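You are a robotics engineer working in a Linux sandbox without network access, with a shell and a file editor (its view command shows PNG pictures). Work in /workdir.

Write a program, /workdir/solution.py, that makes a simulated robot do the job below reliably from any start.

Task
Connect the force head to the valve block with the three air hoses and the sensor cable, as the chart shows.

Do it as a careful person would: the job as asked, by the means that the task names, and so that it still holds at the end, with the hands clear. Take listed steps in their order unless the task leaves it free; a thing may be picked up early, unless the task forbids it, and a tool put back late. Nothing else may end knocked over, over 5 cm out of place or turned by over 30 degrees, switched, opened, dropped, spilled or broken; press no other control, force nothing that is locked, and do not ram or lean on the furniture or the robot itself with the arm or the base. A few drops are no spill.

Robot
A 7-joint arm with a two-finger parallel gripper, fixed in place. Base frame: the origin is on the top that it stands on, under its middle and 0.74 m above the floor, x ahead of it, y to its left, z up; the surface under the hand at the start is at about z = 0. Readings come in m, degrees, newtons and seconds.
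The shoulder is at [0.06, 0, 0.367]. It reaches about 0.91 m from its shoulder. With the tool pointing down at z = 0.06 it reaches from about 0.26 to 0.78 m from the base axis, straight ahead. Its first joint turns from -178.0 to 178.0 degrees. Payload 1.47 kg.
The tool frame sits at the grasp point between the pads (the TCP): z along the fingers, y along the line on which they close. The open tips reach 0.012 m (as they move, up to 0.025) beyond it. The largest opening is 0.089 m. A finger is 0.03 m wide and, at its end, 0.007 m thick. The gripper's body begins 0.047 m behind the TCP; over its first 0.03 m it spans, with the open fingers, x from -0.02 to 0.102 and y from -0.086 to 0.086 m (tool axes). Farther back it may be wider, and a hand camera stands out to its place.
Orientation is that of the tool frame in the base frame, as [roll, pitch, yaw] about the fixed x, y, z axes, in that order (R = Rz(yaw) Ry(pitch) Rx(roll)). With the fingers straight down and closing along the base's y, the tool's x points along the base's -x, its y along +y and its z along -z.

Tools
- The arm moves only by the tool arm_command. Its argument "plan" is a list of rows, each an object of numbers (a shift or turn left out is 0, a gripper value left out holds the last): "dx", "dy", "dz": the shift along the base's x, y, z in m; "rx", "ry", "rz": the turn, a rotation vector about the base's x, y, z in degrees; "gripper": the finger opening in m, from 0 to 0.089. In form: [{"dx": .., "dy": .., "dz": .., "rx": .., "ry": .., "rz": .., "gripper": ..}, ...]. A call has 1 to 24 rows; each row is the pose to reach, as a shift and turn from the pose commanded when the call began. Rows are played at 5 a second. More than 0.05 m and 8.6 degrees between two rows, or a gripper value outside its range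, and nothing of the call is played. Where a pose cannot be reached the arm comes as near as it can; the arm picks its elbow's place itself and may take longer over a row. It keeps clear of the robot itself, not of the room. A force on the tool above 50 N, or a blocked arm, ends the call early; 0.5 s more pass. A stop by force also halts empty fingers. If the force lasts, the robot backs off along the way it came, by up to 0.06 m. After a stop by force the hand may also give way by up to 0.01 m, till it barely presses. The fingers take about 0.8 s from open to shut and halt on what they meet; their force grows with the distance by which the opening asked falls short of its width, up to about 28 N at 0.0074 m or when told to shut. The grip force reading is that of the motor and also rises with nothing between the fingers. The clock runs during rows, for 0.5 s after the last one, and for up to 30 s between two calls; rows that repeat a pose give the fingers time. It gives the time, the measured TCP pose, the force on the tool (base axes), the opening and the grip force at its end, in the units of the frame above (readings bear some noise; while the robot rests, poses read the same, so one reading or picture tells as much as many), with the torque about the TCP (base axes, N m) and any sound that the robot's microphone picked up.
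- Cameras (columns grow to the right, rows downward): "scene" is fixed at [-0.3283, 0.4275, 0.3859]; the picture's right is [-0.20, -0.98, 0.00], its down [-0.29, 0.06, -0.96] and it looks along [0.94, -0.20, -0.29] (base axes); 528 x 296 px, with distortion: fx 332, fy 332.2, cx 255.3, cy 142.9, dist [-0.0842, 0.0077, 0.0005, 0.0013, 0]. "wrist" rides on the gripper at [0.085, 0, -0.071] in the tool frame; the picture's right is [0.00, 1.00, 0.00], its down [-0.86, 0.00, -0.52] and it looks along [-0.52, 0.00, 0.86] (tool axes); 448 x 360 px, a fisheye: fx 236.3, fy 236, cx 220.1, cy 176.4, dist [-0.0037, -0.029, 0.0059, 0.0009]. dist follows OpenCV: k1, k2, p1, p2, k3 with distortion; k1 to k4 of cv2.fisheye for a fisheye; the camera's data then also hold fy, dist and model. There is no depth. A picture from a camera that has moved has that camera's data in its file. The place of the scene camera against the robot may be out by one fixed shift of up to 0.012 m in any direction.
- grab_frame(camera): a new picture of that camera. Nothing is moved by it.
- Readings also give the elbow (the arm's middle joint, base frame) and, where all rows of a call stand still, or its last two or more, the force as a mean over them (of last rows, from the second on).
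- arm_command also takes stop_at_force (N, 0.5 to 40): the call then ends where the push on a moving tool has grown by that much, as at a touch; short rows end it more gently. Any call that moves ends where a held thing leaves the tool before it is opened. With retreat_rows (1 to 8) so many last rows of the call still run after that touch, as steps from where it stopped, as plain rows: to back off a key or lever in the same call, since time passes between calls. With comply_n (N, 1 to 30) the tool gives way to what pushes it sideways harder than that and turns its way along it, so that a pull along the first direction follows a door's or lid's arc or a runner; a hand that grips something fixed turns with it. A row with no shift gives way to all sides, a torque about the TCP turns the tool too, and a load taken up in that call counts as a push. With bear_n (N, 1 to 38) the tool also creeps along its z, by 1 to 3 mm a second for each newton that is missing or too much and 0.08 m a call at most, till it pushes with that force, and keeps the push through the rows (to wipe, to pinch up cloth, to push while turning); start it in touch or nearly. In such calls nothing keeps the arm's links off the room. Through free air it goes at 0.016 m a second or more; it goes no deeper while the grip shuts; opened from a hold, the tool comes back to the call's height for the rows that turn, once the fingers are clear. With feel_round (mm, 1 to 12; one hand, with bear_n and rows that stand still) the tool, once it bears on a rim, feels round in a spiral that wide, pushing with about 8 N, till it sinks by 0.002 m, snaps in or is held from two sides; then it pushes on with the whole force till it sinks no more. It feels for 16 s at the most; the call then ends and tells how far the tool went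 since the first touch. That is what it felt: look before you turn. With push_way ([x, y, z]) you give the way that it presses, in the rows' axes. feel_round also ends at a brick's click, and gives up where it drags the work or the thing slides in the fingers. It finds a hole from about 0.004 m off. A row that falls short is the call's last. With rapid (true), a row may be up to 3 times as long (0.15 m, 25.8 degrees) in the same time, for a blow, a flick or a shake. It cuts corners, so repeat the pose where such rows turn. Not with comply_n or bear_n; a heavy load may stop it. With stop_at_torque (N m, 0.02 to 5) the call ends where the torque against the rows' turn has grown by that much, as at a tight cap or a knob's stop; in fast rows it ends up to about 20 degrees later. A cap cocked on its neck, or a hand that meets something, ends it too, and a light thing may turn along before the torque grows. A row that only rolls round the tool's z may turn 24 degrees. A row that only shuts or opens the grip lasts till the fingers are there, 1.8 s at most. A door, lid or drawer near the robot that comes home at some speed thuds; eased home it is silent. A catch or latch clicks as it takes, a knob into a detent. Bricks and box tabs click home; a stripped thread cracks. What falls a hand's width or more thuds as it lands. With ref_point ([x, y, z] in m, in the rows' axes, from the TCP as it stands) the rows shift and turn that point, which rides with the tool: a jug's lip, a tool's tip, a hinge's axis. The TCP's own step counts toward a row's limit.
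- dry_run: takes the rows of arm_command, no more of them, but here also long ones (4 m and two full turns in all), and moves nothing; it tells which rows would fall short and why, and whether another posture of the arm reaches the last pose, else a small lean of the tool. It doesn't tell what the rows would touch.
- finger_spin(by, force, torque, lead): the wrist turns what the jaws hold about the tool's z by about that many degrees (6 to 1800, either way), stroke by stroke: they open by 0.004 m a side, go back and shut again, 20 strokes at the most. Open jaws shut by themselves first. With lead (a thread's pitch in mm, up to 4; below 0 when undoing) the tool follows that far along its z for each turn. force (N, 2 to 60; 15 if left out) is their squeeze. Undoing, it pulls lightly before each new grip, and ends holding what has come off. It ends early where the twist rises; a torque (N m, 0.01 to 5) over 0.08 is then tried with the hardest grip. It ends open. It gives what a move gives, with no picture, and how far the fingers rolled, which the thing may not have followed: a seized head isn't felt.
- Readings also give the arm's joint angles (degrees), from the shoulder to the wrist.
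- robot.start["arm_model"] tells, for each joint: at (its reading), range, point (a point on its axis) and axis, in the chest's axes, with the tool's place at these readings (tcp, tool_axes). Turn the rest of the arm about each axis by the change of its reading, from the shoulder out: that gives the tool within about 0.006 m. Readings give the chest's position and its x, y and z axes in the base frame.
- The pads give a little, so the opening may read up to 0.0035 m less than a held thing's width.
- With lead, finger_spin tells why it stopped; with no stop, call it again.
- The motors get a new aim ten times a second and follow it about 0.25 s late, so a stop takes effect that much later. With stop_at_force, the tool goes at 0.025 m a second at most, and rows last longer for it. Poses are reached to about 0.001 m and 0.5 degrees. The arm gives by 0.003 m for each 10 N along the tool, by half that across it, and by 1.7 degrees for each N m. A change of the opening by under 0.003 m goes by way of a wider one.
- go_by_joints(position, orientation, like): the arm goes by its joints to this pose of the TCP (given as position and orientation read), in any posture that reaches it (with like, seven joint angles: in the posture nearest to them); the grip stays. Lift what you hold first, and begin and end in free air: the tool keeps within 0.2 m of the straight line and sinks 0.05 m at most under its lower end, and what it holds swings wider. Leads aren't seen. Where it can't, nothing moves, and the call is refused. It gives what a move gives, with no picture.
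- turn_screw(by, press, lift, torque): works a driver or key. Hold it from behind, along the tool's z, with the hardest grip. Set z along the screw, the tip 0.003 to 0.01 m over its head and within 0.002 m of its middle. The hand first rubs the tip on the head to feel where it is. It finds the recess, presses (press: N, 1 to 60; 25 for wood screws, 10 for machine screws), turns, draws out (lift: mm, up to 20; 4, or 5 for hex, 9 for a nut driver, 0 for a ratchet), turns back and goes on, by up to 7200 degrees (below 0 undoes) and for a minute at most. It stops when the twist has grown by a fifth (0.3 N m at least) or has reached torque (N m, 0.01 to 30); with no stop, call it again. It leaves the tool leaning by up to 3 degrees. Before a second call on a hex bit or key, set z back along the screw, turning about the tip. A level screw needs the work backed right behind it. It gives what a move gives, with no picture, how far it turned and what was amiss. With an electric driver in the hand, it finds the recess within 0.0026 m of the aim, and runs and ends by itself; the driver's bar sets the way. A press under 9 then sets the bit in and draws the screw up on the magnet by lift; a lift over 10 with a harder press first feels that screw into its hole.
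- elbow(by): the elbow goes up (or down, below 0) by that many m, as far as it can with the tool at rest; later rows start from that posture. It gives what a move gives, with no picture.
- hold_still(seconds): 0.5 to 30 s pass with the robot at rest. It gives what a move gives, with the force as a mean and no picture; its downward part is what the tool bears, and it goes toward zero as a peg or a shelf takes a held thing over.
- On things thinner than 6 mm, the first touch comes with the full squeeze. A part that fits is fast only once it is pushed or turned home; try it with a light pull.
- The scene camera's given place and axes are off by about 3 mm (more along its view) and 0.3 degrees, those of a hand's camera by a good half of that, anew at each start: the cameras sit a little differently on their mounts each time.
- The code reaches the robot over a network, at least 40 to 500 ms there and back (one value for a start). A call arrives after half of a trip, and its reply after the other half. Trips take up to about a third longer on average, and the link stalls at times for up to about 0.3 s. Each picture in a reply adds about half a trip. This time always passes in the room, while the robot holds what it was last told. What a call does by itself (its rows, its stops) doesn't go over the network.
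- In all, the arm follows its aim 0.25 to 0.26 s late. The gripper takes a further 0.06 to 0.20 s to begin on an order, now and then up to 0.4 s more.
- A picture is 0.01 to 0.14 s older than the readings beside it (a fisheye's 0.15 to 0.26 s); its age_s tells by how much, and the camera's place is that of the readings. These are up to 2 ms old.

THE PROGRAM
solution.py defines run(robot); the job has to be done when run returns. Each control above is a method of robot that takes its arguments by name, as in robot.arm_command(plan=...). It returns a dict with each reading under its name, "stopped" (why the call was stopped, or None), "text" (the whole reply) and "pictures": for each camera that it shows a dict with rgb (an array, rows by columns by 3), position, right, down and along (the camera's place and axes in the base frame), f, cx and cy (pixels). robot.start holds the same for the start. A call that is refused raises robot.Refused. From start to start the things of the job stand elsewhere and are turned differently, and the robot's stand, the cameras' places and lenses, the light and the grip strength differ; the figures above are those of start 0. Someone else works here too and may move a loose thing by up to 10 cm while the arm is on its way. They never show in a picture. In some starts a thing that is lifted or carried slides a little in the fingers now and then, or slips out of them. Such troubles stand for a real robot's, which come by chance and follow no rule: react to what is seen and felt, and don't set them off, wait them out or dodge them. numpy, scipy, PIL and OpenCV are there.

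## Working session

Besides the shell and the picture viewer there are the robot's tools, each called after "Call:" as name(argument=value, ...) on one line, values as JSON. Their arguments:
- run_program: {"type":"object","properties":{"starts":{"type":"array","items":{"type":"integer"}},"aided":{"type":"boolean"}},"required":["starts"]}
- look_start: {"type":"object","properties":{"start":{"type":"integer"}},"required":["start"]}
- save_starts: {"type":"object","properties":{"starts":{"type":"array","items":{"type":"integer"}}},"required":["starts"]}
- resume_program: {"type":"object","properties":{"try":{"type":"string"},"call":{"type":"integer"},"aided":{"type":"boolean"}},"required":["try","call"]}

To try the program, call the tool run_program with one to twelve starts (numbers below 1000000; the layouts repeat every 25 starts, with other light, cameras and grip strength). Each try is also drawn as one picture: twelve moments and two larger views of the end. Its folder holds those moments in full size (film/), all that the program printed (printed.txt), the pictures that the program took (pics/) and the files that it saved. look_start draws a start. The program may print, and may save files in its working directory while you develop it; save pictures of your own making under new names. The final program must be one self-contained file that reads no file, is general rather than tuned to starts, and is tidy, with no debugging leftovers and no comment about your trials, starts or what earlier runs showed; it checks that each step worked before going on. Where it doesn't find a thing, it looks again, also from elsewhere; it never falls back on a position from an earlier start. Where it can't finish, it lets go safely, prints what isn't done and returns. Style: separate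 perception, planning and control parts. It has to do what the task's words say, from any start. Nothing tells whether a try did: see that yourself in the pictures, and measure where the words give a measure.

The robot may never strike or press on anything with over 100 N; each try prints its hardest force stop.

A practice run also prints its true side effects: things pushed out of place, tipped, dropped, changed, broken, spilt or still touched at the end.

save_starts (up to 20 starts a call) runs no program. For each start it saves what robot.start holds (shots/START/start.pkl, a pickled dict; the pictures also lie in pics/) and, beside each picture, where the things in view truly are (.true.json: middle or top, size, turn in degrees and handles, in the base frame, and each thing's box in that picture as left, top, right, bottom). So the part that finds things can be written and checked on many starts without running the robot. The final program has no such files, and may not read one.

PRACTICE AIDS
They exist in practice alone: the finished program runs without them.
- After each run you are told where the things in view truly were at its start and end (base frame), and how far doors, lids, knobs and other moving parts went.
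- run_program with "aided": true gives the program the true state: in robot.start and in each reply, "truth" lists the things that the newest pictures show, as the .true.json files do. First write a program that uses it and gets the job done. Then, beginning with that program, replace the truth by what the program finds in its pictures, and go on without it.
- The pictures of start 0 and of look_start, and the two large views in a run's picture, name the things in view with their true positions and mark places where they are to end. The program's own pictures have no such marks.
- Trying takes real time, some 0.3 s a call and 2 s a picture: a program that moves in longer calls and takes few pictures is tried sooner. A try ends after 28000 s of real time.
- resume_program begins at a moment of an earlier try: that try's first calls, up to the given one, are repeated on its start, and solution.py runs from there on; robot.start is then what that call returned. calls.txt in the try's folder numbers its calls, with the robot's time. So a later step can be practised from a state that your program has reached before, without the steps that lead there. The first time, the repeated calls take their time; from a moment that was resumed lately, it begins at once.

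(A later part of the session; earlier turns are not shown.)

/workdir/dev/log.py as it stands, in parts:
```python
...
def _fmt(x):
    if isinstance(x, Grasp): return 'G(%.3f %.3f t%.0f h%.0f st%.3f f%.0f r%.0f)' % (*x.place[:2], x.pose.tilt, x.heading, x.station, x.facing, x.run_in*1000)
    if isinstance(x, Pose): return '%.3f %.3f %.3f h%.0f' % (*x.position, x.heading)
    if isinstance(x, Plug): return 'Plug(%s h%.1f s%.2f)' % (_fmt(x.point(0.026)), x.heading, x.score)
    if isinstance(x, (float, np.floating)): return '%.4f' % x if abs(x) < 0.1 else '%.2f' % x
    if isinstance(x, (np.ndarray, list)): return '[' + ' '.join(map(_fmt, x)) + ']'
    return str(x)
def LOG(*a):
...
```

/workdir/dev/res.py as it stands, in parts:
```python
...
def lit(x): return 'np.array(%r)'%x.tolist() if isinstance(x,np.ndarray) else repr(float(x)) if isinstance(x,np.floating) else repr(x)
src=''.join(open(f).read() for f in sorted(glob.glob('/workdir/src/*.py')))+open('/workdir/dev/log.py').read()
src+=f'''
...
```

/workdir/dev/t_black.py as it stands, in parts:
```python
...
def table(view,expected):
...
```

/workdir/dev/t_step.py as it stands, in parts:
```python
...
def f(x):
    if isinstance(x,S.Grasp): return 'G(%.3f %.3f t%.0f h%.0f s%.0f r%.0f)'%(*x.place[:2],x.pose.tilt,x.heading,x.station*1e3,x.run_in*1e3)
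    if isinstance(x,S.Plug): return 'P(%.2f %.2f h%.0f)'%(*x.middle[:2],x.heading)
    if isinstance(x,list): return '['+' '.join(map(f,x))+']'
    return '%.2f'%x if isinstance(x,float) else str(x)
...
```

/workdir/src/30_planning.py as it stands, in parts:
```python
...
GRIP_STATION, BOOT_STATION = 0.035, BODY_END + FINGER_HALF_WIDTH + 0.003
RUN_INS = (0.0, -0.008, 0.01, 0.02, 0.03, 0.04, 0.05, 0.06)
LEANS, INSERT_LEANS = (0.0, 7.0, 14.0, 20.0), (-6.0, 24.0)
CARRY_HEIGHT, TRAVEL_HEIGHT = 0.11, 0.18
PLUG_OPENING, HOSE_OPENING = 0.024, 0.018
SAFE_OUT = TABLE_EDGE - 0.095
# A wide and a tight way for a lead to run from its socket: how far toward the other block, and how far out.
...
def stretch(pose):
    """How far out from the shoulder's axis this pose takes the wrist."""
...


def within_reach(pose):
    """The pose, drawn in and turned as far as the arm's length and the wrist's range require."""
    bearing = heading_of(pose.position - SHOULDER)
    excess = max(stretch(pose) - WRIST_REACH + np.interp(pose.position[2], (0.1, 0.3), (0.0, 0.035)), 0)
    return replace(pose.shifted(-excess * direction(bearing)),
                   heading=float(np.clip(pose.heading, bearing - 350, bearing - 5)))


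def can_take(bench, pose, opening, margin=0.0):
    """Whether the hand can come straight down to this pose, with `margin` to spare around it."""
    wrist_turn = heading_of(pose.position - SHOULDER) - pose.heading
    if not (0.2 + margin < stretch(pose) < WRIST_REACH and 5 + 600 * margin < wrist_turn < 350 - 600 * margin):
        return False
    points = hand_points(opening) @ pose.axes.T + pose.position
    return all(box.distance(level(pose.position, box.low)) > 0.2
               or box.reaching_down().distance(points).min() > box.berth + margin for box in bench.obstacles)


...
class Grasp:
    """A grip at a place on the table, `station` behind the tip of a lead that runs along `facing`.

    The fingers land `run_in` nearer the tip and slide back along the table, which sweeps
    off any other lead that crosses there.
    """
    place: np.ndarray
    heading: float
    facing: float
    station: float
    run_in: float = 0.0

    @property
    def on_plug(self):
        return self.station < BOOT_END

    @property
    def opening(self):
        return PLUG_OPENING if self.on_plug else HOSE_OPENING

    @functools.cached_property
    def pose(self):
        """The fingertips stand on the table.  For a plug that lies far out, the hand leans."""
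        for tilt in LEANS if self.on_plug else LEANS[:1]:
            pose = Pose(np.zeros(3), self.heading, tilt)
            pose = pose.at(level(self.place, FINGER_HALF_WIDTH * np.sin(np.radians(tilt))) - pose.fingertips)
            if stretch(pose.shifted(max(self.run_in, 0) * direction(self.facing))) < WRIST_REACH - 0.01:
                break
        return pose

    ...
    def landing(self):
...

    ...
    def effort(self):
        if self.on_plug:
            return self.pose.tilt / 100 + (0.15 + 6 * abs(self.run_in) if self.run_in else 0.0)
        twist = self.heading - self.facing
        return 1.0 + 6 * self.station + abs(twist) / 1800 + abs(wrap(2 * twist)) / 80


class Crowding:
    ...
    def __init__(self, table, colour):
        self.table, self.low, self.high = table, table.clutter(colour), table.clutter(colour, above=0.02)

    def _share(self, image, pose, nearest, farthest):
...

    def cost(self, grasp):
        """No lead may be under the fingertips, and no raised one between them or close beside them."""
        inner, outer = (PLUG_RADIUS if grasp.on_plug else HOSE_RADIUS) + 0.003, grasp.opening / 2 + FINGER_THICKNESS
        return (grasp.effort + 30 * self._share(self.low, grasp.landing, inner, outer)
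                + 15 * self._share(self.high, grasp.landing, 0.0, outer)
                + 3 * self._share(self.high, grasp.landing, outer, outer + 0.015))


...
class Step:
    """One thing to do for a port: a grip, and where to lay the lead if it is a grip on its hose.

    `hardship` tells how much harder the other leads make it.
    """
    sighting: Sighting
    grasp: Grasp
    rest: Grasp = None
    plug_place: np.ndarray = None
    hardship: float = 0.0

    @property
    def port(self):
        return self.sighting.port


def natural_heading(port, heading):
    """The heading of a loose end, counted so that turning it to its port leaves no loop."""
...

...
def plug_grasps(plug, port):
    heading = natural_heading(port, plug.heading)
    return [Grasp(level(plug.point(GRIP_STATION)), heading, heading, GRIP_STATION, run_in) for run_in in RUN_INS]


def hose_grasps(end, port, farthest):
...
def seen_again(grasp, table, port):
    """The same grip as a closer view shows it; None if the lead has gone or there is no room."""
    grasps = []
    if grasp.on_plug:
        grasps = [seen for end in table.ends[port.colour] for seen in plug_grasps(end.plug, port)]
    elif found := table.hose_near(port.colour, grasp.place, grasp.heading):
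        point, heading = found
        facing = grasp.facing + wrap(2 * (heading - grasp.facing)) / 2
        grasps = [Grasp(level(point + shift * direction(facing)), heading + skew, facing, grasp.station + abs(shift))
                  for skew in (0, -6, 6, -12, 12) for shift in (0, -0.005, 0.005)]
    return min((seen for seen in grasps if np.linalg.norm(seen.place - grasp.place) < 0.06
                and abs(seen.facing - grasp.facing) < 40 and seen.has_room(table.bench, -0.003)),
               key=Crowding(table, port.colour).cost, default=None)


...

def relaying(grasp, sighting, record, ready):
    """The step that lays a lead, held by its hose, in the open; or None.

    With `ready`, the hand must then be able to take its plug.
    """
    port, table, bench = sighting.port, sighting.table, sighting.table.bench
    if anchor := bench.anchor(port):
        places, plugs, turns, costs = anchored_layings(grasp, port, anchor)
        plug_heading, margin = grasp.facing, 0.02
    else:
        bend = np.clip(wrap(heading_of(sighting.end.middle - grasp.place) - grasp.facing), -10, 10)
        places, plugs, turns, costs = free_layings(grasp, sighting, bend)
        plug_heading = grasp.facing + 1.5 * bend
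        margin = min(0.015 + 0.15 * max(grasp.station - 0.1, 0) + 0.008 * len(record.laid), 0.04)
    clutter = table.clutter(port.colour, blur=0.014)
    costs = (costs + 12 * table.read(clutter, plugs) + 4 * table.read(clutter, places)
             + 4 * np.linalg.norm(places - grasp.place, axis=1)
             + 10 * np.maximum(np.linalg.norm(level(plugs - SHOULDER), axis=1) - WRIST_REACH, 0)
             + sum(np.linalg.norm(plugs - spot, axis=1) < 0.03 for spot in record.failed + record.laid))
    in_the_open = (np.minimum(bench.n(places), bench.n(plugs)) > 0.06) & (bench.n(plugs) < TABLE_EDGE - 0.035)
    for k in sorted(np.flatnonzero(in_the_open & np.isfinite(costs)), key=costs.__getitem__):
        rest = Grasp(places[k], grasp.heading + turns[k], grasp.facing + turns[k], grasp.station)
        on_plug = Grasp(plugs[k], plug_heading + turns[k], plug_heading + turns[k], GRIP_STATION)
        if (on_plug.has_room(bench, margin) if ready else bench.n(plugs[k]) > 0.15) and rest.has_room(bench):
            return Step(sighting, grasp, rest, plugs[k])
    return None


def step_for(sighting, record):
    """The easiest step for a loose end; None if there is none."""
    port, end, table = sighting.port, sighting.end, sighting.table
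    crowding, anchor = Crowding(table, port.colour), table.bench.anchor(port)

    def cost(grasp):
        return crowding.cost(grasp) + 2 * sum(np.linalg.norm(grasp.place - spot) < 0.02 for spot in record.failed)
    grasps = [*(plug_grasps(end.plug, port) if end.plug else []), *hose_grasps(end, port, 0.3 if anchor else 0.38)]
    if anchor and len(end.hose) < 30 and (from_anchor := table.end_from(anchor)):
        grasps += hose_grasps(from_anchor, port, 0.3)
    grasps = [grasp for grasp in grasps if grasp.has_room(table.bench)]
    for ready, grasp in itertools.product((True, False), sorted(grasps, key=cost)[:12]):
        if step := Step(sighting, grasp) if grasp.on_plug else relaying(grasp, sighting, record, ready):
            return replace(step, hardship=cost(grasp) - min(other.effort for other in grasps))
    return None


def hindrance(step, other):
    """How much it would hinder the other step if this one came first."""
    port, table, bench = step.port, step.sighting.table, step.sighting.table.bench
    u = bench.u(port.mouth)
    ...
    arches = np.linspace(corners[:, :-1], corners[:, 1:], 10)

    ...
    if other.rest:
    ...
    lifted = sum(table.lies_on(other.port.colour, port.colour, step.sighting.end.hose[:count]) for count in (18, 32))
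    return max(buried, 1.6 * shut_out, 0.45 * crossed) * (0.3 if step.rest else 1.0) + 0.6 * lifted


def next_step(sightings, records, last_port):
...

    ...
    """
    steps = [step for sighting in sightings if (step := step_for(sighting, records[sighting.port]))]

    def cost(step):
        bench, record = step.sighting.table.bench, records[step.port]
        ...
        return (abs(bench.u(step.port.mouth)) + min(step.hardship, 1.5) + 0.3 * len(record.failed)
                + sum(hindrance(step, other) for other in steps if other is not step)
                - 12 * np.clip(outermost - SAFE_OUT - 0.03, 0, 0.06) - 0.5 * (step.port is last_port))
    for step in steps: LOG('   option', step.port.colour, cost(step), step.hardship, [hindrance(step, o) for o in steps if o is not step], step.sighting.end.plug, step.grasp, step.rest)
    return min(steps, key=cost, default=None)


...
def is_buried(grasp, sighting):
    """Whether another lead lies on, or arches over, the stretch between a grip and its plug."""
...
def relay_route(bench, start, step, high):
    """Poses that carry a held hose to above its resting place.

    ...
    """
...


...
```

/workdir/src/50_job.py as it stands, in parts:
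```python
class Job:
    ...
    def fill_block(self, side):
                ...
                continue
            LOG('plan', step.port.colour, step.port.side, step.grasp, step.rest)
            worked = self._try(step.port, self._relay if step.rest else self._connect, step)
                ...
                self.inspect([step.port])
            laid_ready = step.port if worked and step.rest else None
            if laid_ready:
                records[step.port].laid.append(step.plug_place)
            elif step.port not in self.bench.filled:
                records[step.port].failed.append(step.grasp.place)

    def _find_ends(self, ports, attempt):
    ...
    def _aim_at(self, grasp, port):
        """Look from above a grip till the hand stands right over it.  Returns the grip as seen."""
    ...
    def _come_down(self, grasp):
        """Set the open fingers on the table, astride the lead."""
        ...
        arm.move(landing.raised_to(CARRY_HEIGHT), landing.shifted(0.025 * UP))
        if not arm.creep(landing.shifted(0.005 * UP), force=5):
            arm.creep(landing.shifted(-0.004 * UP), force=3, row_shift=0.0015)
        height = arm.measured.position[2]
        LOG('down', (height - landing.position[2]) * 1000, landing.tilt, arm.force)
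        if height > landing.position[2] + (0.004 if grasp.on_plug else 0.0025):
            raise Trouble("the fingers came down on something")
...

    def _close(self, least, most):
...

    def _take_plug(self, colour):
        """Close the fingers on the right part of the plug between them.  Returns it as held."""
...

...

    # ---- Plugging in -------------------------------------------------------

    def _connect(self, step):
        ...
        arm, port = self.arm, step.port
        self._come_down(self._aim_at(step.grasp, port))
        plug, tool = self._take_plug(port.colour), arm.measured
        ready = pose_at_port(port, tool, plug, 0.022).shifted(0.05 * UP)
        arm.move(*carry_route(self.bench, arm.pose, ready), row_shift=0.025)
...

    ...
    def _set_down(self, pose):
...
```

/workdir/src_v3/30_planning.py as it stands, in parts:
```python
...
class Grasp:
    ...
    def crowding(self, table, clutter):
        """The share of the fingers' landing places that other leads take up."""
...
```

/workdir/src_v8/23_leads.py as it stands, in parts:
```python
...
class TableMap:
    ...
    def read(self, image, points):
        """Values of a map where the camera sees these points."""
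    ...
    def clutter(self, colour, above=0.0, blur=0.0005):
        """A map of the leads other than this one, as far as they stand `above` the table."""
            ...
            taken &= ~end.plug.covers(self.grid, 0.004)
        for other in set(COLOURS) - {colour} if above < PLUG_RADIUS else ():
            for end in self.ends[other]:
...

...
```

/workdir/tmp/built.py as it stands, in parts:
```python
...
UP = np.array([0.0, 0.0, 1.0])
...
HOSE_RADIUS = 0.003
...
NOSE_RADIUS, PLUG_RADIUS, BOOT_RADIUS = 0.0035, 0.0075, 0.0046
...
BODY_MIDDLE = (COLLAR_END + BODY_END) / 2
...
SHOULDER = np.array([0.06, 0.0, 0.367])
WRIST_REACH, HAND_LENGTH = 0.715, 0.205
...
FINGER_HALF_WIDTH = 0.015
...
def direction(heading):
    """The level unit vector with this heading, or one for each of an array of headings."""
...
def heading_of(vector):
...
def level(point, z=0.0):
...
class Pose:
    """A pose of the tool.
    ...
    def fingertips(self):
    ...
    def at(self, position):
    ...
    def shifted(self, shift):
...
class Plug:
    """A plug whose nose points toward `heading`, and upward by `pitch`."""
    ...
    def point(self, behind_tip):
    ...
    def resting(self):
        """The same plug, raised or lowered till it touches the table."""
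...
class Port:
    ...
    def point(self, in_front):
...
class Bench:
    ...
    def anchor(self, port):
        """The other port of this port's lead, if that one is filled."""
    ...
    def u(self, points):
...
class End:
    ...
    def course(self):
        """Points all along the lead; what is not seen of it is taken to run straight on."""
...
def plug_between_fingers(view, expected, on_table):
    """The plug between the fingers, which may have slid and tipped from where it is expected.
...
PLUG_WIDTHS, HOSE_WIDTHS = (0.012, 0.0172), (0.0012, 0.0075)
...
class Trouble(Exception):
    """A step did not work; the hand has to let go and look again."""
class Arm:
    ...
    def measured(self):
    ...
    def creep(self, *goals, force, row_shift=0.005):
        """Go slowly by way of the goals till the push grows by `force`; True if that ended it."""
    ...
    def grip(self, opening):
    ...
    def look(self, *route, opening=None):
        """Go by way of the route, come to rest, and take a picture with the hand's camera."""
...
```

```bash
cd /workdir && python - <<'EOF'
p='src/30_planning.py'; s=open(p).read()
s=s.replace("""    off any other lead that crosses there.
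    \"\"\"""","""    off any other lead that crosses there.  With `clearance`, they stay over a hose that
    lies beside a plug.
    \"\"\"""")
s=s.replace("""    run_in: float = 0.0

""","""    run_in: float = 0.0
    clearance: float = 0.0

""")
s=s.replace("""        for tilt in LEANS if self.on_plug else LEANS[:1]:
            pose = Pose(np.zeros(3), self.heading, tilt)
            pose = pose.at(level(self.place, FINGER_HALF_WIDTH * np.sin(np.radians(tilt))) - pose.fingertips)
""","""        for tilt in LEANS if self.on_plug and not self.clearance else LEANS[:1]:
            pose = Pose(np.zeros(3), self.heading, tilt)
            height = self.clearance + FINGER_HALF_WIDTH * np.sin(np.radians(tilt))
            pose = pose.at(level(self.place, height) - pose.fingertips)
""")
s=s.replace("""            return self.pose.tilt / 100 + (0.15 + 6 * abs(self.run_in) if self.run_in else 0.0)""",
"""            return self.pose.tilt / 100 + 60 * self.clearance + (0.15 + 6 * abs(self.run_in) if self.run_in else 0.0)""")
s=s.replace("""        self.table, self.low, self.high = table, table.clutter(colour), table.clutter(colour, above=0.02)
""","""        self.table = table
        self.low, self.thick, self.high = (table.clutter(colour, above) for above in (0.0, 0.01, 0.02))
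""")
s=s.replace("""30 * self._share(self.low, grasp.landing, inner, outer)""","""30 * self._share(self.thick if grasp.clearance else self.low, grasp.landing, inner, outer)""")
s=s.replace("""    return [Grasp(level(plug.point(GRIP_STATION)), heading, heading, GRIP_STATION, run_in) for run_in in RUN_INS]
""","""    grasp = Grasp(level(plug.point(GRIP_STATION)), heading, heading, GRIP_STATION)
    return [replace(grasp, run_in=run_in) for run_in in RUN_INS] + [replace(grasp, clearance=2 * HOSE_RADIUS)]
""")
open(p,'w').write(s)
p='src/23_leads.py'; s=open(p).read()
s=s.replace("if above < PLUG_RADIUS else ():","if above < 2 * PLUG_RADIUS else ():")
open(p,'w').write(s)
p='src/50_job.py'; s=open(p).read()
s=s.replace("""        if not arm.creep(landing.shifted(0.005 * UP), force=5):
            arm.creep(landing.shifted(-0.004 * UP), force=3, row_shift=0.0015)
""","""        if not arm.creep(landing.shifted(0.005 * UP), force=5):
            arm.creep(landing if grasp.clearance else landing.shifted(-0.004 * UP), force=3, row_shift=0.0015)
""")
s=s.replace("""        if height > landing.position[2] + (0.004 if grasp.on_plug else 0.0025):""","""        if arm.measured.fingertips[2] > (PLUG_RADIUS if grasp.on_plug else 0.0025):""")
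open(p,'w').write(s)
p='dev/log.py'; s=open(p).read()
s=s.replace("f%.0f r%.0f)' % (*x.place[:2], x.pose.tilt, x.heading, x.station, x.facing, x.run_in*1000)","f%.0f r%.0f)' % (*x.place[:2], x.pose.tilt, x.heading, x.station, x.facing, x.run_in*1000) + ('shallow' if x.clearance else '')")
open(p,'w').write(s)
p='dev/t_step.py'; s=open(p).read()
s=s.replace("x.station*1e3,x.run_in*1e3)","x.station*1e3,x.run_in*1e3)+('shallow' if x.clearance else '')")
open(p,'w').write(s)
EOF
cat > tmp/body5.py <<'EOF'
_pg=plug_grasps
plug_grasps=lambda plug,port:_pg(plug,port)[-1:]
EOF
cd dev; V=1 python t_step.py 3 1.3 035_633:32:1 031_608:45:1 035_614:55:1 035_614:60:1; cd ..; python dev/res.py 035_633:32 tmp/body5.py
```

```text
   option yellow 2.14 0.87 [0.00 0.00 1.20] P(0.43 0.39 h44) G(0.278 0.274 t0 h33 s221 r0) G(0.475 0.401 t0 h21 s221 r0)
   option red 1.61 0.0 [1.50 0.00 0.00] P(0.48 0.55 h45) G(0.481 0.542 t0 h45 s35 r0) None
   option blue 3.15 0.0 [1.50 0.45 1.00] P(0.52 0.48 h35) G(0.518 0.481 t0 h35 s35 r0) None
   option black 2.71 0.0 [2.10 0.45 0.00] P(0.52 0.43 h28) G(0.518 0.428 t0 h28 s35 r0) None
035_633:32:1 -> ('red', 'G(0.481 0.542 t0 h45 s35 r0)', 'None', np.float32(0.0)) 2.3 1.4
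   option yellow 0.43 0.36 [0.00 0.00 0.00] P(0.50 0.45 h13) G(0.500 0.445 t0 h13 s35 r0)shallow None
   option red 1.16 0.0 [1.05 0.00 0.00] P(0.50 0.55 h43) G(0.495 0.543 t0 h43 s35 r0) None
   option blue 5.10 1.5253358e-17 [2.20 1.05 1.65] P(0.50 0.49 h38) G(0.500 0.492 t0 h38 s35 r0) None
   option black 1.66 0.0 [1.05 0.45 0.00] P(0.64 0.48 h7) G(0.634 0.476 t14 h7 s35 r0) None
031_608:45:1 -> ('yellow', 'G(0.500 0.445 t0 h13 s35 r0)shallow', 'None', np.float32(0.36)) 2.1 1.0
   option yellow 1.92 0.65 [1.20] P(0.71 0.23 h-9) G(0.710 0.234 t14 h-9 s35 r60) None
   option blue 1.77 0.52 [1.05] P(0.72 0.21 h-23) G(0.714 0.213 t7 h-23 s35 r50) None
035_614:55:1 -> ('blue', 'G(0.714 0.213 t7 h-23 s35 r50)', 'None', np.float32(0.52)) 1.1 0.7
   option yellow 1.72 0.45000473 [1.20] P(0.67 0.26 h-21) G(0.663 0.263 t0 h-21 s35 r50) None
   option blue 2.13 0.33180654 [1.60] P(0.67 0.24 h-39) G(0.662 0.240 t0 h-39 s35 r30) None
035_614:60:1 -> ('yellow', 'G(0.663 0.263 t0 h-21 s35 r50)', 'None', np.float32(0.45)) 1.1 0.7
resume at call 159 160 356.1 s grab_frame
```

Call:
resume_program(try="035_start633", call=159)

```text
start 633: the program ran to its end; ended at 973 s after 249 calls; force stops 0; side effects: none; picture: runs/040_start633/film.png
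truly, at the start (base frame, m): red air hose middle [0.365, 0.435, 0.004]; red coupling middle [0.159, 0.28, 0.007], turned 123.0 degrees; blue air hose middle [0.399, 0.383, 0.004]; blue coupling middle [0.613, 0.527, 0.008], turned 42.0 degrees; blue coupling middle [0.187, 0.236, 0.007], turned 115.0 degrees; yellow sensor cable middle [0.415, 0.263, 0.003]; yellow connector middle [0.552, 0.481, 0.013], turned 106.0 degrees; yellow connector middle [0.28, 0.043, 0.007], turned 146.0 degrees; black air hose middle [0.45, 0.296, 0.005]; black coupling middle [0.635, 0.476, 0.007], turned 124.0 degrees; black coupling middle [0.267, 0.115, 0.007], turned 140.0 degrees
truly, at the end (base frame, m): red air hose middle [0.376, 0.292, 0.027]; red coupling middle [0.546, 0.287, 0.055], turned -77.0 degrees; red coupling middle [0.384, 0.126, 0.055], turned 44.0 degrees; blue air hose middle [0.407, 0.291, 0.041]; blue coupling middle [0.605, 0.346, 0.055], turned -132.0 degrees; blue coupling middle [0.355, 0.096, 0.055], turned 25.0 degrees; yellow sensor cable middle [0.403, 0.316, 0.034]; yellow connector middle [0.516, 0.257, 0.055], turned 46.0 degrees; yellow connector middle [0.414, 0.156, 0.055], turned -134.0 degrees; black air hose middle [0.383, 0.264, 0.039]; black coupling middle [0.575, 0.317, 0.055], turned -134.0 degrees; black coupling middle [0.326, 0.067, 0.055], turned 74.0 degrees
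Trouble with the yellow lead's plug on the far block: it cannot be taken where it was seen.
Trouble with the black lead's plug on the far block: a move was stopped: stopped in row 15: the held thing left the tool; the commanded pose is now the measured one.
Done: all four leads are connected as the chart shows.
```

```bash
cd /workdir && grep -v option runs/040_start633/log.txt | cut -c1-200 | head -90; grep -i -E "left the tool" runs/040_start633/replies.txt
```

```text
t359 v1 plan red 1 G(0.481 0.542 t0 h45 st0.035 f45 r0)shallow None
t366 v2 seen G(0.482 0.543 t0 h45 st0.035 f45 r0)shallow 0.36 [42.40 57.70 17.30 60.80 -16.10 63.80 -166.10]
t372 v2 down 0.30 0.0000 [0.70 -0.90 0.20]
t375 v3 astride 1.06 0 0.84
t378 v3 grip [0.48 0.54 0.0326] 0.0148
t384 v4 held [0.0164 -0.49 0.17] 0 0.13 0.94 0.0148 [37.00 31.40 -1.60 108.50 0.90 40.10 -100.30]
t390 v4 short -0.44 -0.0703 0.0148
t391 v4 out 21.43
t396 v4 felt 9.59 [6.89 -6.68 -0.24]
t400 v4 pushed 0.0201 True [14.33 -14.16 -1.92] -1.20
t407 v5 plan yellow 1 G(0.266 0.261 t0 h19 st0.237 f19 r0) G(0.433 0.413 t0 h39 st0.237 f39 r0)
t413 v6 seen None None [37.10 -4.30 15.00 156.50 2.40 28.00 -149.20]
t413 v6 !! Trouble with the yellow lead's plug on the far block: it cannot be taken where it was seen.
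t418 v7 plan black 1 G(0.517 0.429 t0 h28 st0.035 f28 r0)shallow None
t426 v8 seen G(0.518 0.428 t0 h29 st0.035 f29 r0)shallow 0.36 [29.00 44.10 18.80 86.10 -16.40 52.30 -154.90]
t432 v8 down 0.20 0.0000 [-0.30 -0.40 -0.90]
t435 v9 astride 3.15 0 0.88
t438 v9 grip [0.52 0.43 0.0333] 0.0145
t442 v9 !! Trouble with the black lead's plug on the far block: a move was stopped: stopped in row 15: the held thing left the tool; the commanded pose is now the measured one.
t448 v10 plan black 1 G(0.376 0.327 t0 h-145 st0.213 f24 r0) G(0.308 0.359 t0 h-115 st0.213 f54 r0)
t455 v11 seen G(0.381 0.330 t0 h-146 st0.218 f22 r0) 3.21 [54.20 14.50 -8.20 131.70 3.90 33.90 7.80]
t461 v11 down 0.40 0.0000 [0.20 0.40 1.10]
t464 v11 grip [0.38 0.33 0.0262] 0.0064
t484 v11 carried True False 0.308 0.359 0.045 h-115 [0.10 0.60 1.10] 0.0053 True
t493 v12 plan yellow 1 G(0.237 0.337 t0 h33 st0.077 f213 r0) G(0.562 0.464 t0 h-177 st0.077 f3 r0)
t499 v13 seen G(0.236 0.338 t0 h32 st0.077 f212 r0) 1.56 [46.30 3.70 15.90 147.10 -1.80 29.10 -149.20]
t506 v13 down 0.40 0.0000 [0.60 -0.20 1.50]
t508 v13 grip [0.24 0.34 0.0251] 0.0040
t531 v13 carried True False 0.562 0.464 0.045 h-177 [0.0000 -0.30 -0.70] 0.0040 False
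t541 v14 plan yellow 1 G(0.561 0.463 t0 h21 st0.077 f21 r0) G(0.556 0.486 t0 h15 st0.077 f15 r0)
t547 v15 seen G(0.560 0.465 t0 h19 st0.077 f19 r0) 1.46 [40.10 54.80 4.60 64.10 -4.10 61.40 -155.90]
t554 v15 down 0.40 0.0000 [-0.60 -1.00 -0.30]
t556 v15 grip [0.56 0.47 0.0261] 0.0040
t567 v15 carried True False 0.556 0.486 0.045 h15 [1.50 -0.70 0.90] 0.0040 False
t576 v16 plan yellow 1 G(0.557 0.483 t0 h27 st0.077 f27 r0) G(0.541 0.510 t0 h27 st0.077 f27 r0)
t582 v17 seen G(0.556 0.484 t0 h25 st0.077 f25 r0) 1.46 [41.30 57.60 5.50 59.30 -5.10 63.30 -160.30]
t589 v17 down 0.50 0.0000 [1.20 0.90 -0.10]
t592 v17 grip [0.56 0.48 0.0254] 0.0039
t602 v17 carried True False 0.541 0.510 0.045 h27 [1.30 -1.00 0.20] 0.0039 False
t616 v19 plan yellow 1 G(0.535 0.512 t0 h41 st0.077 f41 r0) G(0.506 0.520 t0 h24 st0.077 f24 r0)
t622 v20 seen G(0.538 0.516 t0 h39 st0.082 f39 r0) 1.49 [44.30 59.30 5.60 55.90 -4.90 64.70 -172.10]
t628 v20 down 0.30 0.0000 [-0.70 -0.20 1.00]
t631 v20 grip [0.54 0.52 0.0263] 0.0041
t641 v20 carried True False 0.506 0.520 0.045 h24 [-1.00 0.50 -0.40] 0.0041 False
t649 v21 plan yellow 1 G(0.503 0.516 t0 h33 st0.077 f33 r0) G(0.477 0.540 t0 h33 st0.077 f33 r0)
t658 v22 seen G(0.503 0.516 t0 h33 st0.077 f33 r0) 1.46 [46.20 53.60 5.50 66.00 -4.90 60.40 -161.20]
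t665 v22 down 0.60 0.0000 [-0.70 -0.30 0.60]
t668 v22 grip [0.50 0.52 0.0255] 0.0040
t678 v22 carried True False 0.477 0.540 0.045 h33 [0.30 -0.30 0.50] 0.0040 False
t687 v23 plan yellow 1 G(0.475 0.542 t0 h-119 st0.077 f61 r0) G(0.591 0.471 t0 h-162 st0.077 f18 r0)
t694 v24 seen G(0.474 0.542 t0 h-119 st0.077 f61 r0) 1.56 [62.50 55.90 -16.90 63.90 15.90 62.40 -16.10]
t702 v24 down 0.20 0.0000 [-0.50 0.40 1.10]
t704 v24 grip [0.47 0.54 0.0262] 0.0039
t719 v24 carried True False 0.591 0.471 0.045 h-162 [-0.30 -0.10 -0.40] 0.0039 False
t728 v25 plan yellow 1 G(0.580 0.470 t0 h31 st0.077 f31 r0) G(0.562 0.464 t0 h3 st0.077 f3 r0)
t736 v26 seen G(0.579 0.472 t0 h28 st0.077 f28 r0) 1.46 [38.50 60.40 7.20 54.10 -6.90 65.80 -166.50]
t742 v26 down 0.30 0.0000 [-0.30 1.00 0.30]
t745 v26 grip [0.58 0.47 0.0251] 0.0041
t755 v26 carried True False 0.562 0.464 0.045 h3 [0.50 -0.20 -0.50] 0.0041 False
t764 v27 plan blue 1 G(0.497 0.474 t0 h33 st0.035 f33 r0)shallow None
t770 v28 seen G(0.497 0.475 t0 h33 st0.035 f33 r0)shallow 0.36 [42.10 45.90 7.30 80.40 -6.40 54.10 -162.20]
t777 v28 down 1.00 0.0000 [0.60 0.10 0.60]
t780 v29 astride 1.21 0 1.01
t783 v29 grip [0.50 0.48 0.0345] 0.0134
t788 v30 held [-0.13 -0.68 0.30] 0 0.75 0.85 0.0128 [44.20 46.10 -10.10 83.20 9.00 51.50 -103.50]
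t794 v30 short -0.21 -0.35 0.0128
t795 v30 out 21.14
t801 v30 felt 9.00 [6.08 -6.65 0.33]
t804 v30 pushed 0.0188 True [14.16 -12.37 4.43] 0.10
t812 v31 plan black 1 G(0.367 0.334 t0 h5 st0.205 f5 r0) G(0.325 0.361 t0 h48 st0.205 f48 r0)
t818 v32 seen G(0.362 0.332 t0 h7 st0.210 f7 r0) 2.67 [45.30 14.10 2.30 132.60 -1.20 33.20 -136.50]
t825 v32 down 0.30 0.0000 [0.60 -0.10 0.60]
t827 v32 grip [0.36 0.33 0.0253] 0.0051
t850 v32 carried True False 0.325 0.361 0.045 h48 [0.0000 0.20 0.90] 0.0051 True
t859 v33 plan black 1 G(0.471 0.448 t0 h12 st0.035 f12 r0)shallow None
t864 v34 seen G(0.471 0.448 t0 h11 st0.035 f11 r0)shallow 0.36 [34.40 40.00 16.30 92.00 -13.60 50.30 -136.40]
t870 v34 down -0.1000 0.0000 [-0.50 0.20 0.0000]
t873 v35 astride 2.41 0 0.72
t876 v35 grip [0.47 0.45 0.0305] 0.0160
t881 v36 held [-0.32 -0.30 0.0391] 0 -0.21 0.79 0.0160 [33.20 38.50 3.30 96.90 -2.80 44.70 -97.50]
t888 v36 short 0.29 -0.49 0.0160
t888 v36 out 20.21
t893 v36 felt 0.31 [0.20 -0.24 -1.55]
t897 v36 felt 0.17 [0.54 0.30 -3.52]
t901 v36 felt 7.69 [5.74 -5.13 0.79]
t906 v36 pushed 0.0187 True [13.66 -12.73 -2.24] -1.80
t914 v37 sits red -1 0.56 -0.24 -0.0378 [0.76 0.83 0.60]
t914 v37 sits black -1 0.69 0.0508 1.33 [0.75 0.90 0.79]
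t914 v37 sits blue -1 0.60 -0.81 0.62 [0.72 0.88 0.63]
t914 v37 sits yellow -1 0.52 0.0093 0.77 [0.42 0.91 0.63]
stopped in row 15: the held thing left the tool; the commanded pose is now the measured one
```

```bash
cd /workdir && python - <<'EOF'
p='src/30_planning.py'; s=open(p).read()
def rep(a,b):
    global s
    assert s.count(a)==1,(s.count(a),a)
    s=s.replace(a,b)
rep("""def within_reach(pose):
    \"\"\"The pose, drawn in and turned as far as the arm's length and the wrist's range require.\"\"\"
    bearing = heading_of(pose.position - SHOULDER)
    excess = max(stretch(pose) - WRIST_REACH + np.interp(pose.position[2], (0.1, 0.3), (0.0, 0.035)), 0)
    return replace(pose.shifted(-excess * direction(bearing)),
                   heading=float(np.clip(pose.heading, bearing - 350, bearing - 5)))
""","""def wrist_range(place, margin=0.0):
    \"\"\"The least and the greatest heading that the hand can have at this place, less a margin.\"\"\"
    bearing = heading_of(place - SHOULDER)
    return bearing - 350 + margin, bearing - 5 - margin


def within_reach(pose):
    \"\"\"The pose, drawn in and turned as far as the arm's length and the wrist's range require.\"\"\"
    excess = max(stretch(pose) - WRIST_REACH + np.interp(pose.position[2], (0.1, 0.3), (0.0, 0.035)), 0)
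    return replace(pose.shifted(-excess * direction(heading_of(pose.position - SHOULDER))),
                   heading=float(np.clip(pose.heading, *wrist_range(pose.position))))
""")
rep("""    wrist_turn = heading_of(pose.position - SHOULDER) - pose.heading
    if not (0.2 + margin < stretch(pose) < WRIST_REACH and 5 + 600 * margin < wrist_turn < 350 - 600 * margin):
""","""    least, most = wrist_range(pose.position, 600 * margin)
    if not (0.2 + margin < stretch(pose) < WRIST_REACH and least < pose.heading < most):
""")
rep("""    off any other lead that crosses there.  With `clearance`, they stay over a hose that
    lies beside a plug.
""","""    off any other lead that crosses there.  A `shallow` grip on a plug stays above a hose
    that lies beside it, but is only good for moving the plug into the open.
""")
rep("    clearance: float = 0.0\n","    shallow: bool = False\n")
rep("""        return PLUG_OPENING if self.on_plug else HOSE_OPENING
""","""        return PLUG_OPENING + round(0.0005 * abs(self.heading - self.facing), 3) if self.on_plug else HOSE_OPENING
""")
rep("""        for tilt in LEANS if self.on_plug and not self.clearance else LEANS[:1]:
            pose = Pose(np.zeros(3), self.heading, tilt)
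            height = self.clearance + FINGER_HALF_WIDTH * np.sin(np.radians(tilt))
""","""        for tilt in LEANS if self.on_plug and not self.shallow else LEANS[:1]:
            pose = Pose(np.zeros(3), self.heading, tilt)
            height = SHALLOW_HEIGHT if self.shallow else FINGER_HALF_WIDTH * np.sin(np.radians(tilt))
""")
rep("PLUG_OPENING, HOSE_OPENING = 0.024, 0.018\n","PLUG_OPENING, HOSE_OPENING, PARTING_OPENING = 0.024, 0.018, 0.04\nSHALLOW_HEIGHT = 0.0057\n")
rep("60 * self.clearance","0.8 * self.shallow")
rep("self.thick if grasp.clearance else self.low","self.thick if grasp.shallow else self.low")
rep("""        return (grasp.effort + 30 * self._share(self.thick if grasp.shallow else self.low, grasp.landing, inner, outer)
""","""        underfoot = self.thick if grasp.shallow else self.low
        return (grasp.effort + 30 * self._share(underfoot, grasp.landing, inner, outer)
""")
rep("""    \"\"\"What has been tried for one port: where grips failed, and where its plug was laid.\"\"\"""",
    """    \"\"\"What has been tried for one port: the grips that failed, and where its plug was laid.\"\"\"""")
rep("""    \"\"\"One thing to do for a port: a grip, and where to lay the lead if it is a grip on its hose.

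    `hardship` tells how much harder the other leads make it.
    \"\"\"""","""    \"\"\"One thing to do for a port: a grip, and the lead's place of `rest` if it is not connected at once.

    It is then laid ready to be taken, or only `aside`.  `hardship` tells how much harder the
    other leads make the step.
    \"\"\"""")
rep("    hardship: float = 0.0\n","    hardship: float = 0.0\n    aside: bool = False\n")
rep("""    heading = natural_heading(port, plug.heading)
    grasp = Grasp(level(plug.point(GRIP_STATION)), heading, heading, GRIP_STATION)
    return [replace(grasp, run_in=run_in) for run_in in RUN_INS] + [replace(grasp, clearance=2 * HOSE_RADIUS)]
""","""    \"\"\"Grips on a plug; they are a little askew where the wrist cannot turn far enough.\"\"\"
    place, facing = level(plug.point(GRIP_STATION)), natural_heading(port, plug.heading)
    skew = np.clip(np.clip(facing, *wrist_range(place, 2)) - facing, -16, 16)
    grasp = Grasp(place, facing + skew, facing, GRIP_STATION)
    return [replace(grasp, run_in=run_in) for run_in in RUN_INS] + [replace(grasp, shallow=True)]
""")
rep("""        grasps = [seen for end in table.ends[port.colour] for seen in plug_grasps(end.plug, port)]
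""","""        grasps = [seen for end in table.ends[port.colour] for seen in plug_grasps(end.plug, port)
                  if seen.shallow == grasp.shallow]
""")
rep("""def relaying(grasp, sighting, record, ready):
    \"\"\"The step that lays a lead, held by its hose, in the open; or None.
""","""def relaying(grasp, sighting, record, ready, keep_off=()):
    \"\"\"The step that lays a lead in the open, if possible not across the ends in `keep_off`; or None.
""")
rep("""             + sum(np.linalg.norm(plugs - spot, axis=1) < 0.03 for spot in record.failed + record.laid))
""","""             + sum(np.linalg.norm(plugs - spot, axis=1) < 0.03 for spot in tried))
    tails = np.linspace(plugs, plugs - 0.22 * direction(plug_heading + turns), 15)
    for end in keep_off:
        gaps = np.linalg.norm(level(tails[:, :, None] - end.course[:28]), axis=-1)
        costs += 0.8 * (gaps.min(axis=(0, 2)) < 0.015)
""")
rep("""    clutter = table.clutter(port.colour, blur=0.014)
""","""    clutter = table.clutter(port.colour, blur=0.014)
    tried = [failed.place for failed in record.failed] + record.laid
""")
rep("""        return crowding.cost(grasp) + 2 * sum(np.linalg.norm(grasp.place - spot) < 0.02 for spot in record.failed)
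""","""        return crowding.cost(grasp) + 2 * sum(np.linalg.norm(grasp.place - failed.place) < 0.02
                                              for failed in record.failed if failed.shallow == grasp.shallow)
""")
rep("""        if step := Step(sighting, grasp) if grasp.on_plug else relaying(grasp, sighting, record, ready):
""","""        firm = grasp.on_plug and not grasp.shallow
        if step := Step(sighting, grasp) if firm else relaying(grasp, sighting, record, ready):
""")
rep("""    return max(buried, 1.6 * shut_out, 0.45 * crossed) * (0.3 if step.rest else 1.0) + 0.6 * lifted
""","""    return max(buried, 1.6 * shut_out, 0.45 * crossed) * (0.0 if step.aside else 0.3 if step.rest else 1.0) + 0.6 * lifted


def setting_aside(step, steps, record):
    \"\"\"The step that moves this step's plug out of the way of the inner ports' steps; None if there is no call for it.\"\"\"
    bench = step.sighting.table.bench
    inner = [other for other in steps if abs(bench.u(other.port.mouth)) < abs(bench.u(step.port.mouth))]
    if (step.rest or not bench.anchor(step.port) or len(record.laid) > 1
            or all(hindrance(other, step) < 1 for other in inner)):
        return None
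    aside = relaying(step.grasp, step.sighting, record, True, [other.sighting.end for other in inner])
    return aside and replace(aside, hardship=step.hardship + 0.6 + 0.4 * len(record.laid), aside=True)
""")
rep("""    steps = [step for sighting in sightings if (step := step_for(sighting, records[sighting.port]))]
""","""    steps = [step for sighting in sightings if (step := step_for(sighting, records[sighting.port]))]
    asides = [aside for step in steps if (aside := setting_aside(step, steps, records[step.port]))]
""")
rep("for other in steps if other is not step)\n                - 12","for other in steps if other.port is not step.port)\n                - 12")
rep("""    for step in steps: LOG('   option', step.port.colour, cost(step), step.hardship, [hindrance(step, o) for o in steps if o is not step], step.sighting.end.plug, step.grasp, step.rest)
    return min(steps, key=cost, default=None)""","""    for step in steps + asides: LOG('   option', step.port.colour + '_aside' * step.aside, cost(step), step.hardship, [hindrance(step, o) for o in steps if o.port is not step.port], step.sighting.end.plug, step.grasp, step.rest)
    return min(steps + asides, key=cost, default=None)""")
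rep("""    \"\"\"Poses that carry a held hose to above its resting place.""","""    \"\"\"Poses that carry a held lead to above its resting place.""")
open(p,'w').write(s)

p='src/50_job.py'; s=open(p).read()
rep("""            laid_ready = step.port if worked and step.rest else None
            if laid_ready:
                records[step.port].laid.append(step.plug_place)
            elif step.port not in self.bench.filled:
                records[step.port].failed.append(step.grasp.place)
""","""            laid_ready = step.port if worked and step.rest and not step.aside else None
            if worked and step.rest:
                records[step.port].laid.append(step.plug_place)
            elif step.port not in self.bench.filled:
                records[step.port].failed.append(step.grasp)
""")
rep("LOG('plan', step.port.colour, step.port.side, step.grasp, step.rest)","LOG('plan', step.port.colour, step.port.side, 'aside' * step.aside, step.grasp, step.rest)")
rep("landing if grasp.clearance else","landing if grasp.shallow else")
rep("""        if arm.measured.fingertips[2] > (PLUG_RADIUS if grasp.on_plug else 0.0025):""","""        if height > landing.position[2] + (0.004 if grasp.on_plug and not grasp.shallow else 0.0025):""")
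a=s.index("    def _take_plug"); b=s.index("    # ---- Plugging in")
s=s[:a]+'''    def _take_plug(self, grasp, colour):
        """Close the fingers on the right part of the plug between them.  Returns it as held.

        A plug that has been pushed along may be wedged against another, which the fingers then part from it.
        """
        arm, ahead = self.arm, direction(grasp.facing)
        for _ in range(3):
            view, tool = arm.look(arm.pose), arm.measured
            expected = Plug(colour, level(tool.fingertips, PLUG_RADIUS) + GRIP_STATION * ahead, grasp.facing)
            plug = plug_between_fingers(view, expected, on_table=True)
            LOG('astride', (plug.tip - expected.tip) @ ahead * 1000, plug.pitch, plug.score)
            if plug.score < 0.05:
                plug = expected
            slide = (plug.middle - expected.middle) @ ahead
            if slide < -0.01 and can_take(self.bench, arm.pose, PARTING_OPENING, -0.004):
                arm.grip(PARTING_OPENING)
                arm.grip(grasp.opening)
            if abs(slide) > 0.002 and can_take(self.bench, arm.pose.shifted(slide * ahead), grasp.opening, -0.005):
                arm.creep(arm.pose.shifted(slide * ahead), force=8)
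            if abs(slide) < 0.007:
                self._close(*PLUG_WIDTHS)
                held = Plug(colour, np.zeros(3), tool.heading, plug.pitch)
                return replace(held, tip=expected.middle + slide * ahead + BODY_MIDDLE * held.axis).resting()
        raise Trouble("the plug did not come to lie between the fingers")

    def _take(self, step):
        """Take hold of a lead by a step's grip.  Returns the plug as held, if that is what is gripped."""
        grasp = self._aim_at(step.grasp, step.port)
        self._come_down(grasp)
        plug = self._take_plug(grasp, step.port.colour) if grasp.on_plug else self._close(*HOSE_WIDTHS)
        self.taken_from = self.arm.pose
        return plug

    def _relay(self, step):
        """Take a lead, carry it to its resting place and lay it out, plug first."""
        arm = self.arm
        self._take(step)
        for high in (True, False):
            caught = arm.creep(*relay_route(self.bench, arm.pose, step, high), force=8, row_shift=0.02)
            LOG('carried', high, caught, arm.pose, arm.force, arm.width, is_buried(step.grasp, step.sighting))
            if arm.width < HOSE_WIDTHS[0]:
                raise Trouble("the lead slipped out")
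            if not caught:
                return self._set_down(step.rest.pose)
        raise Trouble("the lead caught on something")

'''+s[b:]
rep("""        self._come_down(self._aim_at(step.grasp, port))
        plug, tool = self._take_plug(port.colour), arm.measured
""","""        plug, tool = self._take(step), arm.measured
""")
open(p,'w').write(s)
for p in ('dev/log.py','dev/t_step.py'):
    s=open(p).read().replace('x.clearance','x.shallow'); open(p,'w').write(s)
EOF
cd dev; V=1 python t_step.py 3 1.3 035_633:32:1 031_608:45:1 035_614:55:1 035_614:60:1 035_627:43:1 031_610:47:1
```

```text
   option yellow 2.77 2.33 [0.00 0.00 1.20] P(0.43 0.39 h44) G(0.278 0.274 t0 h33 s221 r0) G(0.475 0.401 t0 h21 s221 r0)
   option red 1.61 0.0 [1.50 0.00 0.00] P(0.48 0.55 h45) G(0.481 0.542 t0 h45 s35 r0) None
   option blue 3.15 0.0 [1.50 0.45 1.00] P(0.52 0.48 h35) G(0.518 0.481 t0 h35 s35 r0) None
   option black 2.71 0.0 [2.10 0.45 0.00] P(0.52 0.43 h28) G(0.518 0.428 t0 h28 s35 r0) None
   option black_aside 1.36 0.6 [0.60 0.00 0.00] P(0.52 0.43 h28) G(0.518 0.428 t0 h28 s35 r0) G(0.522 0.421 t0 h24 s35 r0)
035_633:32:1 -> ('black', 'G(0.518 0.428 t0 h28 s35 r0)', 'G(0.522 0.421 t0 h24 s35 r0)', np.float32(0.6)) 1.9 1.3
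   option yellow 0.87 0.8 [0.00 0.00 0.00] P(0.50 0.45 h13) G(0.500 0.445 t0 h13 s35 r0)shallow G(0.563 0.512 t7 h9 s35 r0)
   option red 1.16 0.0 [1.05 0.00 0.00] P(0.50 0.55 h43) G(0.495 0.543 t0 h43 s35 r0) None
   option blue 5.60 1.5253358e-17 [2.70 1.05 1.65] P(0.50 0.49 h38) G(0.500 0.492 t0 h38 s35 r0) None
   option black 1.66 0.0 [1.05 0.45 0.00] P(0.64 0.48 h7) G(0.634 0.476 t14 h7 s35 r0) None
031_608:45:1 -> ('yellow', 'G(0.500 0.445 t0 h13 s35 r0)shallow', 'G(0.563 0.512 t7 h9 s35 r0)', np.float32(0.8)) 2.1 1.1
   option yellow 1.92 0.65 [1.20] P(0.71 0.23 h-9) G(0.710 0.234 t14 h-9 s35 r60) None
   option blue 1.77 0.52 [1.05] P(0.72 0.21 h-23) G(0.714 0.213 t7 h-23 s35 r50) None
   option blue_aside 1.92 1.12 [0.60] P(0.72 0.21 h-23) G(0.714 0.213 t7 h-23 s35 r50) G(0.746 0.192 t7 h-9 s35 r0)
035_614:55:1 -> ('blue', 'G(0.714 0.213 t7 h-23 s35 r50)', 'None', np.float32(0.52)) 1.2 0.9
   option yellow 1.72 0.45000473 [1.20] P(0.67 0.26 h-21) G(0.663 0.263 t0 h-21 s35 r50) None
   option blue 2.13 0.33180654 [1.60] P(0.67 0.24 h-39) G(0.662 0.240 t0 h-39 s35 r30) None
   option blue_aside 1.73 0.93180656 [0.60] P(0.67 0.24 h-39) G(0.662 0.240 t0 h-39 s35 r30) G(0.730 0.219 t0 h-12 s35 r0)
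035_614:60:1 -> ('yellow', 'G(0.663 0.263 t0 h-21 s35 r50)', 'None', np.float32(0.45)) 1.2 0.8
   option red 1.76 0.45 [1.20] P(0.73 0.33 h-10) G(0.725 0.328 t20 h-10 s35 r40) None
   option blue 2.13 1.4829397 [0.45] P(0.71 0.34 h7) G(0.702 0.344 t20 h7 s35 r60) None
   option blue_aside 1.70 2.0829396 [0.00] P(0.71 0.34 h7) G(0.702 0.344 t20 h7 s35 r60) G(0.723 0.256 t7 h-9 s35 r0)
035_627:43:1 -> ('blue', 'G(0.702 0.344 t20 h7 s35 r60)', 'G(0.723 0.256 t7 h-9 s35 r0)', np.float32(2.08)) 1.6 0.7
   option yellow 1.34 0.07235427 [0.00 1.20] P(0.77 0.28 h28) G(0.762 0.279 t14 h15 s35 r0) None
   option red 0.56 0.0 [0.45 0.00] P(0.74 0.33 h1) G(0.740 0.331 t20 h1 s35 r0) None
   option blue 1.50 0.40244704 [0.45 0.45] P(0.73 0.24 h-12) G(0.724 0.243 t14 h-12 s35 r30) None
   option blue_aside 1.20 1.0024471 [0.00 0.00] P(0.73 0.24 h-12) G(0.724 0.243 t14 h-12 s35 r30) G(0.731 0.219 t7 h-12 s35 r0)
031_610:47:1 -> ('red', 'G(0.740 0.331 t20 h1 s35 r0)', 'None', np.float32(0.0)) 1.2 1.4
```

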